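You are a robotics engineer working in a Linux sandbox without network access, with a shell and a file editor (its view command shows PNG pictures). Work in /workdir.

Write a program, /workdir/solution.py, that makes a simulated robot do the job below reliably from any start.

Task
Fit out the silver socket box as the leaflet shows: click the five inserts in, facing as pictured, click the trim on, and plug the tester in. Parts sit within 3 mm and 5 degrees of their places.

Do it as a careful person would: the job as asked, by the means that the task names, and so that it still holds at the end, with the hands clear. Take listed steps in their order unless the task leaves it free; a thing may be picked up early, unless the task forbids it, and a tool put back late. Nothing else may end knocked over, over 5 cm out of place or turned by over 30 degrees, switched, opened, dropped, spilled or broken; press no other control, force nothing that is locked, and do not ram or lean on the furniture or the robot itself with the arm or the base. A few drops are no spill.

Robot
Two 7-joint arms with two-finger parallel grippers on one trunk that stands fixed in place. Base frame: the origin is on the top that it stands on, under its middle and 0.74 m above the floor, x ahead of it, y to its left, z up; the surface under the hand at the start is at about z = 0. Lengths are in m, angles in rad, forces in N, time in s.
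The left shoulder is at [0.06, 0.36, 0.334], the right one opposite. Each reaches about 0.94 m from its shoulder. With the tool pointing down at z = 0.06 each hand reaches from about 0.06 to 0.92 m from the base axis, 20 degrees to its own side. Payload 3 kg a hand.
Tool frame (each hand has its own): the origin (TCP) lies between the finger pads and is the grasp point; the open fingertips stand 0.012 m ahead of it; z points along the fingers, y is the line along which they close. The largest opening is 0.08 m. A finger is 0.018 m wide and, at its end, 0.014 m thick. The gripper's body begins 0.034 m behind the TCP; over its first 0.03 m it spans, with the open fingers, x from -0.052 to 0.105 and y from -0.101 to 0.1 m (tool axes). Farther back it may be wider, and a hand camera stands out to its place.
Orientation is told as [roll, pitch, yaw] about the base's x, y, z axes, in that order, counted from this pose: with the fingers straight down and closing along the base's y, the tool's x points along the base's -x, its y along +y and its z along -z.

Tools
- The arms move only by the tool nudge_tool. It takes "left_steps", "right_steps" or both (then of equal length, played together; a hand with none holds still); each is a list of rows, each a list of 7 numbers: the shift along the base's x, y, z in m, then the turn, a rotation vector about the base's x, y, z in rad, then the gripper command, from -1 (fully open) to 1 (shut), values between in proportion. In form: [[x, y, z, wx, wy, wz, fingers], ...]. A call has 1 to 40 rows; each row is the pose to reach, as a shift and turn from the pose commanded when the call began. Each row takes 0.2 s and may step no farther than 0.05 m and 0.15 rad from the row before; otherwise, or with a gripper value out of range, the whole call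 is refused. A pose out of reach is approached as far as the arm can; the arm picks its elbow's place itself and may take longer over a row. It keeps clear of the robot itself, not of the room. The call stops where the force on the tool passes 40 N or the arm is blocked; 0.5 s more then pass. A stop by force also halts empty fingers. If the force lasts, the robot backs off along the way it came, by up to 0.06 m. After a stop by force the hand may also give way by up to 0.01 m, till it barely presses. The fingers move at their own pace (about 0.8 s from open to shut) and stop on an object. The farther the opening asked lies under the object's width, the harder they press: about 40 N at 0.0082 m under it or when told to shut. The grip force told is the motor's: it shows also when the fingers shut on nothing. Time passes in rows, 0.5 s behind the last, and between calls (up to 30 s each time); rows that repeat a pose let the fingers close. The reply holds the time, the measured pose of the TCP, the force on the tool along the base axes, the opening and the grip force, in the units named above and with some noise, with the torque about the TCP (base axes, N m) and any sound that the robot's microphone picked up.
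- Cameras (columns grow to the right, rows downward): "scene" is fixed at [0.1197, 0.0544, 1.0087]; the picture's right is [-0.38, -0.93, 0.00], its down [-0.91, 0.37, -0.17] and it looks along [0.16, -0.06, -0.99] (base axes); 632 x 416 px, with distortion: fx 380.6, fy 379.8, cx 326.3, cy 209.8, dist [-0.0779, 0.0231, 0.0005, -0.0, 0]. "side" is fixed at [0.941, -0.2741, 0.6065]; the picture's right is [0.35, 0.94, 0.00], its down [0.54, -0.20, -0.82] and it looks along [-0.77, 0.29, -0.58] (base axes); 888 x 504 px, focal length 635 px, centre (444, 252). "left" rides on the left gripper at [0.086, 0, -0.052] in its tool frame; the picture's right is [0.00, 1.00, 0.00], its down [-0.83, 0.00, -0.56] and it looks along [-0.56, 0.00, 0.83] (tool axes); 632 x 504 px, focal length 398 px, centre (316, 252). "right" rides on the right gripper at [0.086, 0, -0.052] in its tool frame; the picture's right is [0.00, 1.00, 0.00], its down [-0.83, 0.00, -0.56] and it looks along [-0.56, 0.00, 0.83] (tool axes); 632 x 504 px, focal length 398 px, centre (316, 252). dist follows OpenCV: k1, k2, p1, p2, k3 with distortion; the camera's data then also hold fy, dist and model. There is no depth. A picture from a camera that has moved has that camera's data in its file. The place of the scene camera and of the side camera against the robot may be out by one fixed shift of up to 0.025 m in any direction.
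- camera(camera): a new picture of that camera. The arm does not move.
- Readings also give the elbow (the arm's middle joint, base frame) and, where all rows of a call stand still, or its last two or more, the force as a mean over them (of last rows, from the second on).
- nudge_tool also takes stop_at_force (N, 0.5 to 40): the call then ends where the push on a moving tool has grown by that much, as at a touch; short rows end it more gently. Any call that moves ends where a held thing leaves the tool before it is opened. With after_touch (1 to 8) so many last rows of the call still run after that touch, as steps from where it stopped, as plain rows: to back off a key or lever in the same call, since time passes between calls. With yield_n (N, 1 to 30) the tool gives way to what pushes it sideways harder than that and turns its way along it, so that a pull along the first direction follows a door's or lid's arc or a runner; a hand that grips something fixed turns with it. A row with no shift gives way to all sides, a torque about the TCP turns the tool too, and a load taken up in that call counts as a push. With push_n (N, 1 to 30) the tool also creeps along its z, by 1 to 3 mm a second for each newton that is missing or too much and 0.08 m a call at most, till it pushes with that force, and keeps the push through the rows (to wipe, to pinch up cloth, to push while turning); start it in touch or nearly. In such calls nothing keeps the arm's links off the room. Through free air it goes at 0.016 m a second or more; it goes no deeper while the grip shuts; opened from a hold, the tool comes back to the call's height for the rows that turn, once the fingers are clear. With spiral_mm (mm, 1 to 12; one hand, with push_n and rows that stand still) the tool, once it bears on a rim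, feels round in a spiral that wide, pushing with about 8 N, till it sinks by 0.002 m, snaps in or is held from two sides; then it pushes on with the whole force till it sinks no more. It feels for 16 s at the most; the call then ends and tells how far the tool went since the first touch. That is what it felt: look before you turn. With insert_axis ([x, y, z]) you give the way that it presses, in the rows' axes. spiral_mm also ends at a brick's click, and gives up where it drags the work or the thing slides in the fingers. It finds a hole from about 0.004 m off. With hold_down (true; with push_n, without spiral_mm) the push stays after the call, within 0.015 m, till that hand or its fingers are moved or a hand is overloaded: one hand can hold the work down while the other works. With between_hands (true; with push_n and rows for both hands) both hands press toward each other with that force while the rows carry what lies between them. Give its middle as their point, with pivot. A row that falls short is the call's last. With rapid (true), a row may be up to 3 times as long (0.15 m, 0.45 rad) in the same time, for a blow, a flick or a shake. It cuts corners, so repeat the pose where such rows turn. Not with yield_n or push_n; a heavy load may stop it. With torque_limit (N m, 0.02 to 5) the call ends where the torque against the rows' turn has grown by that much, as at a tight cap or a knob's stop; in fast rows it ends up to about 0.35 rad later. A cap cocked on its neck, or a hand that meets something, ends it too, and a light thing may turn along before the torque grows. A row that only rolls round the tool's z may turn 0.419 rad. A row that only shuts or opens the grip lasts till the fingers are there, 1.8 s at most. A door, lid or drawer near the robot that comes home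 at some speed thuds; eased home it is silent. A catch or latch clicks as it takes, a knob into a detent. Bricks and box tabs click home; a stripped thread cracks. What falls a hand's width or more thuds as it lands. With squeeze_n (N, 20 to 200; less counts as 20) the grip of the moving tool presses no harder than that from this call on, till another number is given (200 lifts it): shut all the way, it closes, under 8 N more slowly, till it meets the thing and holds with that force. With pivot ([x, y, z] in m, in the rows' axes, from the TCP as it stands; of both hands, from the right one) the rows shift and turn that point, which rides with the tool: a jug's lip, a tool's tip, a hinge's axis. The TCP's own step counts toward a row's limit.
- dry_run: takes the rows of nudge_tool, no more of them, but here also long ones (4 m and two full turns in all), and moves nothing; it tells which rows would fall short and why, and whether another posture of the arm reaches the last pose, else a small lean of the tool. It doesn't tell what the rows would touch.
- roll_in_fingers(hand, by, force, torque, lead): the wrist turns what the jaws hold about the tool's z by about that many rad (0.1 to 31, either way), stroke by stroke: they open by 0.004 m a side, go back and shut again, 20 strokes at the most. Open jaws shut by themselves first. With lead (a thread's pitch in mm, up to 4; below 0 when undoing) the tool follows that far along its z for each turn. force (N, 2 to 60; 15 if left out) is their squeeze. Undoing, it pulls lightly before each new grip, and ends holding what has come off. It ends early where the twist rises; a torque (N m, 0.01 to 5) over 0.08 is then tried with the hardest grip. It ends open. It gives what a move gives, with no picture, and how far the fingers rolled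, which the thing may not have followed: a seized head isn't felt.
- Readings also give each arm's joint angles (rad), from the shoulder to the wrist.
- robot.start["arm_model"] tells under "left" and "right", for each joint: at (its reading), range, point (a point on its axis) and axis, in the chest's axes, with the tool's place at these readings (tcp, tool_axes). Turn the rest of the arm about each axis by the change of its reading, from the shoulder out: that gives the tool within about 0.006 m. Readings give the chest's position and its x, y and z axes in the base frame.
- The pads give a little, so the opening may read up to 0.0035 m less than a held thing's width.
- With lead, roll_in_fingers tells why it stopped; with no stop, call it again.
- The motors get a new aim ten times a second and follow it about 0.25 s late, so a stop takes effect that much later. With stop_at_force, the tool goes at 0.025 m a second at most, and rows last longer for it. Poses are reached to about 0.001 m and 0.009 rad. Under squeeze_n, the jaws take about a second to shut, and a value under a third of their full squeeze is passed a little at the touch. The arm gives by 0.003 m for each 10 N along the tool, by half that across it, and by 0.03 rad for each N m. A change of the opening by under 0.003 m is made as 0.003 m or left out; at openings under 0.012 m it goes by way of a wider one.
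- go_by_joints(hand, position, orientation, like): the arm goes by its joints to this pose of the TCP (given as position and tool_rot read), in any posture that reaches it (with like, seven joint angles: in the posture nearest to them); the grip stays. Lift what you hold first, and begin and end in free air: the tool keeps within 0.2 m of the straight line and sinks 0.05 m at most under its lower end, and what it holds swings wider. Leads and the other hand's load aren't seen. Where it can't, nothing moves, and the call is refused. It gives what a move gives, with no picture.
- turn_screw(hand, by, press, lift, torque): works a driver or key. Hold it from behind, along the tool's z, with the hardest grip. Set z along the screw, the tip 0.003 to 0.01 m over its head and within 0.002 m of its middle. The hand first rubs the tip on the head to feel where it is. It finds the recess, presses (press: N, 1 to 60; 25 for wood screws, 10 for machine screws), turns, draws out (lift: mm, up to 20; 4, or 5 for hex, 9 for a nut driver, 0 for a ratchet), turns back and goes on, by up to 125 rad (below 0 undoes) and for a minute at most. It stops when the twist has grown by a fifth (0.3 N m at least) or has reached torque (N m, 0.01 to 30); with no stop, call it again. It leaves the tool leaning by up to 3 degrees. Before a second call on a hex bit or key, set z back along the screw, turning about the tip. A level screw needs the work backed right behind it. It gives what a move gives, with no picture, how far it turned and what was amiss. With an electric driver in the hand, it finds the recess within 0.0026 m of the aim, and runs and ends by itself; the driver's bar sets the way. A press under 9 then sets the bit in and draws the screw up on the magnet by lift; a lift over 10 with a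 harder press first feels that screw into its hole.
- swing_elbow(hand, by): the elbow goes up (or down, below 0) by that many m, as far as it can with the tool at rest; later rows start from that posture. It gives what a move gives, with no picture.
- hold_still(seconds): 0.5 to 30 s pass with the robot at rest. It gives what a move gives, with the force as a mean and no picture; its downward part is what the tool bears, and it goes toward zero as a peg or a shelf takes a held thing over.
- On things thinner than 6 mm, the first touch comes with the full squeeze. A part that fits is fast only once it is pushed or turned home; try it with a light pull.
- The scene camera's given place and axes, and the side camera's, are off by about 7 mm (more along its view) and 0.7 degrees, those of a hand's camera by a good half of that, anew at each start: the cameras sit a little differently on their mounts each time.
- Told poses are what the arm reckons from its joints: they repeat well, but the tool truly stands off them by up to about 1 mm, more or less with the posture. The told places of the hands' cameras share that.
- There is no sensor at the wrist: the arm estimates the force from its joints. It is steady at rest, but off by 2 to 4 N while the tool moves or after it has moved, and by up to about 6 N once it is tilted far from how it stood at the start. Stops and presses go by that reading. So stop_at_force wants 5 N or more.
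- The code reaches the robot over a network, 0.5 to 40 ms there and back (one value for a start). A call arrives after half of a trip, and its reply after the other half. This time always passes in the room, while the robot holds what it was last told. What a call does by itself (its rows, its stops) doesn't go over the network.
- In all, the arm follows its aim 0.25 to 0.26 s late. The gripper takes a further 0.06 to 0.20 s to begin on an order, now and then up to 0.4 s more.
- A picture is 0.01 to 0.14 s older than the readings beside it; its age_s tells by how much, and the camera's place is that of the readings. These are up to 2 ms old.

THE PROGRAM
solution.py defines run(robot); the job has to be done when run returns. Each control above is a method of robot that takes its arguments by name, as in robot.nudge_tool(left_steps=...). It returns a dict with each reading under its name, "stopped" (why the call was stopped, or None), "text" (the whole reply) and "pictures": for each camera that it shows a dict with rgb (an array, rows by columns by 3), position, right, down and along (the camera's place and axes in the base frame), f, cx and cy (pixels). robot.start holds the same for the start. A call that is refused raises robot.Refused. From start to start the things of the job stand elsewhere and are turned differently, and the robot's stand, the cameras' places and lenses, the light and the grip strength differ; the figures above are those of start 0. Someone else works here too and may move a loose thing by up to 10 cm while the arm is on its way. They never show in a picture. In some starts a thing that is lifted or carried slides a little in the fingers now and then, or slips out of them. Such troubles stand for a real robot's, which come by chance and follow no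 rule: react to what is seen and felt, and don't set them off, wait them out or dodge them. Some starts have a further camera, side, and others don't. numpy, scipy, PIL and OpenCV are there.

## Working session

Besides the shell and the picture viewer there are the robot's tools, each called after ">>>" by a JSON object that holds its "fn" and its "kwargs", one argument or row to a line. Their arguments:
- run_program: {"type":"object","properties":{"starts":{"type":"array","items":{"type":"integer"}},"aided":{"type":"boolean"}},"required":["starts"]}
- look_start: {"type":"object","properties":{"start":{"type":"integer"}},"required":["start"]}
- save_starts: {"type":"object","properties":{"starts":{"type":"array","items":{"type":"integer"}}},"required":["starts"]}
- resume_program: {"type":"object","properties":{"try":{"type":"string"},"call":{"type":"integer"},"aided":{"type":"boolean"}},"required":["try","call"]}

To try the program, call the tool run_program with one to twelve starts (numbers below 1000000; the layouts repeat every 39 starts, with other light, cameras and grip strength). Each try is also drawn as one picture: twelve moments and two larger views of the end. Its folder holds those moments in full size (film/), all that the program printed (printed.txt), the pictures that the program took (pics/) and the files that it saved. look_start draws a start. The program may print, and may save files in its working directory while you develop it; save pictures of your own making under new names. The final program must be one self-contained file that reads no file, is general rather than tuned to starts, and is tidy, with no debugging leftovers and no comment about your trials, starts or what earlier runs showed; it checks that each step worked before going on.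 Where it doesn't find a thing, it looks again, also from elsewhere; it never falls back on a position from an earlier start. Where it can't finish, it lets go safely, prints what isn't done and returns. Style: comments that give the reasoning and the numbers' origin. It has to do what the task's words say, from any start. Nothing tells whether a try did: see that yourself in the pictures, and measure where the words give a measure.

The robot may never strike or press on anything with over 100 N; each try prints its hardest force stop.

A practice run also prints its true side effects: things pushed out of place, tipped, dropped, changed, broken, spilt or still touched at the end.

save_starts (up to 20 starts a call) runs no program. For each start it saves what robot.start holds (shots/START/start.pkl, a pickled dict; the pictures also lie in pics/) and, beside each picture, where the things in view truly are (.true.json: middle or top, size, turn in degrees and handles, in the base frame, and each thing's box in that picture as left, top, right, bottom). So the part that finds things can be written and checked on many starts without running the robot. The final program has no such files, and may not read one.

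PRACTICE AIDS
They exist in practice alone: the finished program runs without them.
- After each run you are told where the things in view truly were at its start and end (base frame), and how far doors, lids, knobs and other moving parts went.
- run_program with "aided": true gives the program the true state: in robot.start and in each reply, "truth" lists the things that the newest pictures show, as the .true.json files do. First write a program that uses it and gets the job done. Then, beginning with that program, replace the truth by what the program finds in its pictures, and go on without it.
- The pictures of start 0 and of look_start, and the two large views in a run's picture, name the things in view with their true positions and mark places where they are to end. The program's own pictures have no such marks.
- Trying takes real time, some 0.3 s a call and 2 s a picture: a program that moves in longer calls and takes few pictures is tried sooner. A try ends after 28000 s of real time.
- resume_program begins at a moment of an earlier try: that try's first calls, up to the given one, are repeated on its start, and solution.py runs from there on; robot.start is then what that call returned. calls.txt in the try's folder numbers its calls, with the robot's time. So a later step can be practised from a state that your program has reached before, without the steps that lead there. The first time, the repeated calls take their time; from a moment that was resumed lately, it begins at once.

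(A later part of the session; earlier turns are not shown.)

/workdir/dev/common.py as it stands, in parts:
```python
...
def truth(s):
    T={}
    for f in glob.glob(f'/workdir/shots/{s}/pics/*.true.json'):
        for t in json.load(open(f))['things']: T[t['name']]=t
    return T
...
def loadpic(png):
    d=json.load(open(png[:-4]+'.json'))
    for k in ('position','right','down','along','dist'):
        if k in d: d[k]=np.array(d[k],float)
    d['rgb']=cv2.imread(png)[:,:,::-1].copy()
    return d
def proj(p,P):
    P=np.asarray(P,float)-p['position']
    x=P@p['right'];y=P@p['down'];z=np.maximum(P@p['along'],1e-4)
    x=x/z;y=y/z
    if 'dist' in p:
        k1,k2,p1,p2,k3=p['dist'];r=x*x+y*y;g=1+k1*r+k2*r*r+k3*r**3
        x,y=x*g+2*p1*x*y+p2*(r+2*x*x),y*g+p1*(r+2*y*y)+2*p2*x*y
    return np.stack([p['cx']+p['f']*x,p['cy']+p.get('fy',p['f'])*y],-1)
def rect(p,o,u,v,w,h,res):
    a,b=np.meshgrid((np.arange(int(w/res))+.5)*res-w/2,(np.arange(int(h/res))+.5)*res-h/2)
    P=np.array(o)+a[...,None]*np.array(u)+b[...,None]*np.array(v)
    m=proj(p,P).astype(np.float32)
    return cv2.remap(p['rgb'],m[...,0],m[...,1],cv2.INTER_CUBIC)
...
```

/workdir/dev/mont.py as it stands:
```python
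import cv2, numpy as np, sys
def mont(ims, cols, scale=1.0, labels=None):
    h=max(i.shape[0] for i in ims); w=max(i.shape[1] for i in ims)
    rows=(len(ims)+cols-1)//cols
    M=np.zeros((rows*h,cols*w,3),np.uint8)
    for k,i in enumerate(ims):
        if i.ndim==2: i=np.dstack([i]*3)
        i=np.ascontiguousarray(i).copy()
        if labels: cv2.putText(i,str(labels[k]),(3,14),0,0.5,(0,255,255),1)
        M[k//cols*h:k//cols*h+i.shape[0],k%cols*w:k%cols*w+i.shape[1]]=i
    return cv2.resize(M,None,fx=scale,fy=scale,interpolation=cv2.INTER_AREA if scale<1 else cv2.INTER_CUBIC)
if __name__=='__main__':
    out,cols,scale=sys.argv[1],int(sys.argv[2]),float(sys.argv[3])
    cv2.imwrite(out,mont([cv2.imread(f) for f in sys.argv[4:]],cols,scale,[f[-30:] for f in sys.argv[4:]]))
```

>>> {"fn": "run_program", "kwargs": {
  "starts": [1,2,3,5,6,9,11,12],
  "aided": true
}}

```text
start 1: the program ran to its end; ended at 21 s after 17 calls; force stops 0; side effects: none; picture: runs/005_start1/film.png
truly, at the start (base frame, m): red breaker insert middle [0.217, 0.018, 0.019], turned -131.0 degrees; white socket insert middle [0.494, 0.037, 0.019], turned 27.0 degrees; black socket insert middle [0.131, -0.037, 0.019], turned 167.0 degrees; blue charger insert middle [0.397, 0.332, 0.019], turned 81.0 degrees; green network insert middle [0.216, 0.254, 0.019], turned -141.0 degrees; black trim frame middle [0.398, 0.101, 0.016], turned -98.0 degrees; yellow socket tester middle [0.421, -0.231, 0.018], turned 12.0 degrees; socket box leaflet middle [0.654, 0.149, 0.133], turned -89.0 degrees; trim rest middle [0.398, 0.101, 0.006], turned -98.0 degrees
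truly, at the end (base frame, m): red breaker insert middle [0.217, 0.018, 0.019], turned -131.0 degrees; white socket insert middle [0.494, 0.037, 0.019], turned 27.0 degrees; black socket insert middle [0.131, -0.037, 0.019], turned 167.0 degrees; blue charger insert middle [0.397, 0.332, 0.019], turned 81.0 degrees; green network insert middle [0.216, 0.254, 0.019], turned -141.0 degrees; black trim frame middle [0.398, 0.101, 0.016], turned -98.0 degrees; yellow socket tester middle [0.421, -0.231, 0.018], turned 12.0 degrees

start 2: the program ran to its end; ended at 21 s after 17 calls; force stops 0; side effects: none; picture: runs/005_start2/film.png
truly, at the start (base frame, m): red breaker insert middle [0.306, -0.323, 0.019], turned 23.0 degrees; white socket insert middle [0.408, 0.28, 0.019], turned 74.0 degrees; black socket insert middle [0.111, -0.002, 0.019], turned -132.0 degrees; blue charger insert middle [0.194, 0.009, 0.019], turned -4.0 degrees; green network insert middle [0.226, 0.243, 0.019], turned -17.0 degrees; black trim frame middle [0.379, -0.007, 0.016], turned -89.0 degrees; yellow socket tester middle [0.322, -0.198, 0.018], turned -122.0 degrees; socket box leaflet middle [0.601, -0.079, 0.133], turned -95.0 degrees; trim rest middle [0.379, -0.007, 0.006], turned -89.0 degrees
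truly, at the end (base frame, m): red breaker insert middle [0.306, -0.323, 0.019], turned 23.0 degrees; white socket insert middle [0.408, 0.28, 0.019], turned 74.0 degrees; black socket insert middle [0.111, -0.002, 0.019], turned -132.0 degrees; blue charger insert middle [0.194, 0.009, 0.019], turned -4.0 degrees; green network insert middle [0.226, 0.243, 0.019], turned -17.0 degrees; black trim frame middle [0.379, -0.007, 0.016], turned -89.0 degrees; yellow socket tester middle [0.322, -0.198, 0.018], turned -122.0 degrees

start 3: the program ran to its end; ended at 21 s after 17 calls; force stops 0; side effects: none; picture: runs/005_start3/film.png
truly, at the start (base frame, m): red breaker insert middle [0.167, -0.181, 0.019], turned -122.0 degrees; white socket insert middle [0.275, 0.291, 0.019], turned -7.0 degrees; black socket insert middle [0.044, -0.188, 0.019], turned -103.0 degrees; blue charger insert middle [0.199, 0.037, 0.019], turned -119.0 degrees; green network insert middle [0.472, 0.181, 0.019], turned 120.0 degrees; black trim frame middle [0.389, 0.026, 0.016], turned -88.0 degrees; yellow socket tester middle [0.491, -0.031, 0.018], turned -38.0 degrees; socket box leaflet middle [0.65, 0.047, 0.133], turned -87.0 degrees; trim rest middle [0.389, 0.026, 0.006], turned -88.0 degrees; tester stand middle [0.245, -0.245, 0.013], turned -90.0 degrees
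truly, at the end (base frame, m): red breaker insert middle [0.167, -0.181, 0.019], turned -122.0 degrees; white socket insert middle [0.275, 0.291, 0.019], turned -7.0 degrees; black socket insert middle [0.044, -0.188, 0.019], turned -103.0 degrees; blue charger insert middle [0.199, 0.037, 0.019], turned -119.0 degrees; green network insert middle [0.472, 0.181, 0.019], turned 120.0 degrees; black trim frame middle [0.389, 0.026, 0.016], turned -88.0 degrees; yellow socket tester middle [0.491, -0.031, 0.018], turned -38.0 degrees

start 5: the program ran to its end; ended at 21 s after 17 calls; force stops 0; side effects: none; picture: runs/005_start5/film.png
truly, at the start (base frame, m): red breaker insert middle [0.237, -0.129, 0.019], turned 43.0 degrees; white socket insert middle [0.191, 0.378, 0.019], turned -178.0 degrees; black socket insert middle [0.458, 0.078, 0.019], turned 6.0 degrees; blue charger insert middle [0.361, 0.341, 0.019], turned 105.0 degrees; green network insert middle [0.294, 0.419, 0.019], turned 98.0 degrees; black trim frame middle [0.35, 0.087, 0.016], turned -97.0 degrees; yellow socket tester middle [0.101, 0.011, 0.018], turned -46.0 degrees; socket box leaflet middle [0.614, 0.274, 0.133], turned -88.0 degrees; trim rest middle [0.35, 0.087, 0.006], turned -97.0 degrees; keypad lock leaflet middle [0.9, -0.025, 0.133], turned 90.0 degrees
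truly, at the end (base frame, m): red breaker insert middle [0.237, -0.129, 0.019], turned 43.0 degrees; white socket insert middle [0.191, 0.378, 0.019], turned -178.0 degrees; black socket insert middle [0.458, 0.078, 0.019], turned 6.0 degrees; blue charger insert middle [0.361, 0.341, 0.019], turned 105.0 degrees; green network insert middle [0.294, 0.419, 0.019], turned 98.0 degrees; black trim frame middle [0.35, 0.087, 0.016], turned -97.0 degrees; yellow socket tester middle [0.101, 0.011, 0.018], turned -46.0 degrees

start 6: the program ran to its end; ended at 22 s after 17 calls; force stops 0; side effects: none; picture: runs/005_start6/film.png
truly, at the start (base frame, m): red breaker insert middle [0.255, -0.256, 0.019], turned -156.0 degrees; white socket insert middle [0.221, 0.242, 0.019], turned 159.0 degrees; black socket insert middle [0.102, -0.009, 0.019], turned -176.0 degrees; blue charger insert middle [0.116, 0.085, 0.019], turned 111.0 degrees; green network insert middle [0.432, 0.338, 0.019], turned 85.0 degrees; black trim frame middle [0.434, -0.04, 0.016], turned -92.0 degrees; yellow socket tester middle [0.138, -0.176, 0.018], turned -103.0 degrees; socket box leaflet middle [0.606, -0.004, 0.133], turned -96.0 degrees; trim rest middle [0.434, -0.04, 0.006], turned -92.0 degrees
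truly, at the end (base frame, m): red breaker insert middle [0.255, -0.256, 0.019], turned -156.0 degrees; white socket insert middle [0.221, 0.242, 0.019], turned 159.0 degrees; black socket insert middle [0.102, -0.009, 0.019], turned -176.0 degrees; blue charger insert middle [0.116, 0.085, 0.019], turned 111.0 degrees; green network insert middle [0.432, 0.338, 0.019], turned 85.0 degrees; black trim frame middle [0.434, -0.04, 0.016], turned -92.0 degrees; yellow socket tester middle [0.138, -0.176, 0.018], turned -103.0 degrees

start 9: the program ran to its end; ended at 21 s after 17 calls; force stops 0; side effects: none; picture: runs/005_start9/film.png
truly, at the start (base frame, m): red breaker insert middle [0.217, -0.275, 0.019], turned -102.0 degrees; white socket insert middle [0.206, -0.002, 0.019], turned -125.0 degrees; black socket insert middle [0.196, -0.117, 0.019], turned -116.0 degrees; blue charger insert middle [0.432, 0.249, 0.019], turned -95.0 degrees; green network insert middle [0.216, 0.275, 0.019], turned -29.0 degrees; black trim frame middle [0.409, 0.053, 0.016], turned -92.0 degrees; yellow socket tester middle [0.041, -0.181, 0.018], turned -113.0 degrees; socket box leaflet middle [0.583, -0.07, 0.133], turned -96.0 degrees; trim rest middle [0.409, 0.053, 0.006], turned -92.0 degrees; tester stand middle [0.245, -0.195, 0.013], turned -90.0 degrees
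truly, at the end (base frame, m): red breaker insert middle [0.217, -0.275, 0.019], turned -102.0 degrees; white socket insert middle [0.206, -0.002, 0.019], turned -125.0 degrees; black socket insert middle [0.196, -0.117, 0.019], turned -116.0 degrees; blue charger insert middle [0.432, 0.249, 0.019], turned -95.0 degrees; green network insert middle [0.216, 0.275, 0.019], turned -29.0 degrees; black trim frame middle [0.409, 0.053, 0.016], turned -92.0 degrees; yellow socket tester middle [0.041, -0.181, 0.018], turned -113.0 degrees

start 11: the program ran to its end; ended at 23 s after 17 calls; force stops 0; side effects: none; picture: runs/005_start11/film.png
truly, at the start (base frame, m): red breaker insert middle [0.126, -0.089, 0.019], turned -93.0 degrees; white socket insert middle [0.523, 0.285, 0.019], turned -107.0 degrees; black socket insert middle [0.428, -0.231, 0.019], turned 175.0 degrees; blue charger insert middle [0.211, 0.124, 0.019], turned -102.0 degrees; green network insert middle [0.199, 0.252, 0.019], turned -172.0 degrees; black trim frame middle [0.39, 0.05, 0.016], turned -79.0 degrees; yellow socket tester middle [0.294, -0.209, 0.02], turned -177.0 degrees; socket box leaflet middle [0.621, 0.002, 0.133], turned -96.0 degrees; trim rest middle [0.39, 0.05, 0.006], turned -79.0 degrees
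truly, at the end (base frame, m): red breaker insert middle [0.126, -0.089, 0.019], turned -93.0 degrees; white socket insert middle [0.523, 0.285, 0.019], turned -107.0 degrees; black socket insert middle [0.428, -0.231, 0.019], turned 175.0 degrees; blue charger insert middle [0.211, 0.124, 0.019], turned -102.0 degrees; green network insert middle [0.199, 0.252, 0.019], turned -172.0 degrees; black trim frame middle [0.39, 0.05, 0.016], turned -79.0 degrees; yellow socket tester middle [0.294, -0.209, 0.02], turned -177.0 degrees

start 12: the program ran to its end; ended at 24 s after 17 calls; force stops 0; side effects: none; picture: runs/005_start12/film.png
truly, at the start (base frame, m): red breaker insert middle [0.102, -0.191, 0.019], turned -33.0 degrees; white socket insert middle [0.243, 0.059, 0.019], turned 99.0 degrees; black socket insert middle [0.351, -0.188, 0.019], turned -73.0 degrees; blue charger insert middle [0.067, 0.189, 0.019], turned 79.0 degrees; green network insert middle [0.303, 0.313, 0.019], turned 168.0 degrees; black trim frame middle [0.406, 0.132, 0.016], turned -95.0 degrees; yellow socket tester middle [0.167, 0.194, 0.018], turned -74.0 degrees; socket box leaflet middle [0.579, 0.161, 0.133], turned -95.0 degrees; trim rest middle [0.406, 0.132, 0.006], turned -95.0 degrees; keypad lock leaflet middle [0.95, -0.125, 0.133], turned 90.0 degrees
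truly, at the end (base frame, m): red breaker insert middle [0.102, -0.191, 0.019], turned -33.0 degrees; white socket insert middle [0.243, 0.059, 0.019], turned 99.0 degrees; black socket insert middle [0.351, -0.188, 0.019], turned -73.0 degrees; blue charger insert middle [0.067, 0.189, 0.019], turned 79.0 degrees; green network insert middle [0.303, 0.313, 0.019], turned 168.0 degrees; black trim frame middle [0.406, 0.132, 0.016], turned -95.0 degrees; yellow socket tester middle [0.167, 0.194, 0.018], turned -74.0 degrees
```

```bash
cd /workdir/dev && cp ../solution.py survey_prog.py && python3 - <<'E'
from common import *
ims=[]
for s in (6,9):
    fs=[f for f in sorted(glob.glob(f'../runs/005_start{s}/pics/*.png')) if '/000' not in f]
    ims+=[cv2.imread(f)[::-1,::-1] for f in fs[:2]+fs[3:5]]
A=mont(ims,4,.7)
s=2;t=truth(s)['socket box leaflet'];a=np.radians(t['yaw']);u=np.array([np.cos(a),np.sin(a),0]);f=np.array([-np.sin(a),np.cos(a),0])
fs=[f for f in sorted(glob.glob(f'../runs/005_start{s}/pics/*.png')) if '/000' not in f]
B=[]
for k in (1,4):
    v=f*np.cos(np.radians(62))+np.array([0,0,np.sin(np.radians(62))])
    o=np.array([*t['centre'][:2],0])-f*.0965+v*.15
    im=rect(loadpic(fs[k]),o,u,-v,.44,.32,.0005)[:,:,::-1].copy()
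    for i in range(40,880,100):
        for j in range(20,640,100): cv2.circle(im,(i,j),2,(255,255,0),-1)
    B.append(im)
B=np.hstack(B)
cv2.imwrite('../v/a.png',np.vstack([A[:,:1760],B]));print(A.shape)
# colours
pts={'red':[(17,0),(-17,0),(15,15)],'green':[(15,-10),(-15,-10)],'blue':[(15,-14),(-15,-14)],'white':[(0,10),(0,-10)],'black s':[(0,10),(0,-10)],'yellow':[(0,-10)],'tester stand':[(0,15),(0,-15)]}
for k in pts:
  V=[]
  for d in glob.glob('../runs/005_start*'):
    s=int(d.split('start')[1]);T=truth(s)
    for f in sorted(glob.glob(d+'/pics/*.png')):
        if '/000' in f: continue
        p=loadpic(f);im=cv2.GaussianBlur(p['rgb'].astype(np.float32),(0,0),1);ref=np.median(im[:360].reshape(-1,3),0)
        for n,t in T.items():
            if not n.startswith(k): continue
            a=np.radians(t['yaw']);P=[[t['centre'][0]+(x*np.cos(a)-y*np.sin(a))/1e3,t['centre'][1]+(x*np.sin(a)+y*np.cos(a))/1e3,t['foot_top_z'][1]] for x,y in pts[k]]
            uv=proj(p,P).round().astype(int)
            if (uv>10).all() and (uv<[620,360]).all(): V.append(im[uv[:,1],uv[:,0]].mean(0)/ref)
  H=cv2.cvtColor(np.array([V],np.float32),cv2.COLOR_RGB2HSV)[0];H[:,0]=(H[:,0]+60)%360-60
  print(k,len(V),np.median(V,0).round(2),*np.percentile(H,[0,5,50,95,100],axis=0).T.round(2))
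E
```

```text
(706, 1770, 3)
red 18 [1.07 0.42 0.38] [-2.1  -1.19  1.57  3.82  4.13] [0.25 0.27 0.64 0.73 0.74] [0.86 0.93 1.07 1.22 1.29]
green 12 [0.39 0.83 0.55] [136.8  137.72 140.18 147.4  148.59] [0.29 0.39 0.54 0.58 0.59] [0.75 0.77 0.83 0.89 0.9 ]
blue 16 [0.37 0.62 1.18] [221.44 221.56 222.78 225.33 225.55] [0.49 0.5  0.68 0.74 0.74] [0.79 0.94 1.18 1.38 1.39]
white 17 [1.42 1.48 1.54] [196.94 205.5  216.7  222.05 222.82] [0.02 0.03 0.05 0.11 0.14] [1.29 1.37 1.54 1.7  1.77]
black s 21 [0.52 0.53 0.54] [ 71.95 123.72 209.46 224.73 225.05] [0.01 0.02 0.07 0.22 0.23] [0.33 0.35 0.54 0.69 0.7 ]
yellow 21 [1.36 1.06 0.34] [39.71 40.05 41.48 42.96 43.29] [0.65 0.65 0.75 0.87 0.88] [1.07 1.16 1.36 1.67 1.68]
tester stand 7 [1.02 0.84 0.62] [31.62 31.99 33.71 34.44 34.65] [0.34 0.34 0.39 0.42 0.42] [0.92 0.92 1.02 1.31 1.32]
```

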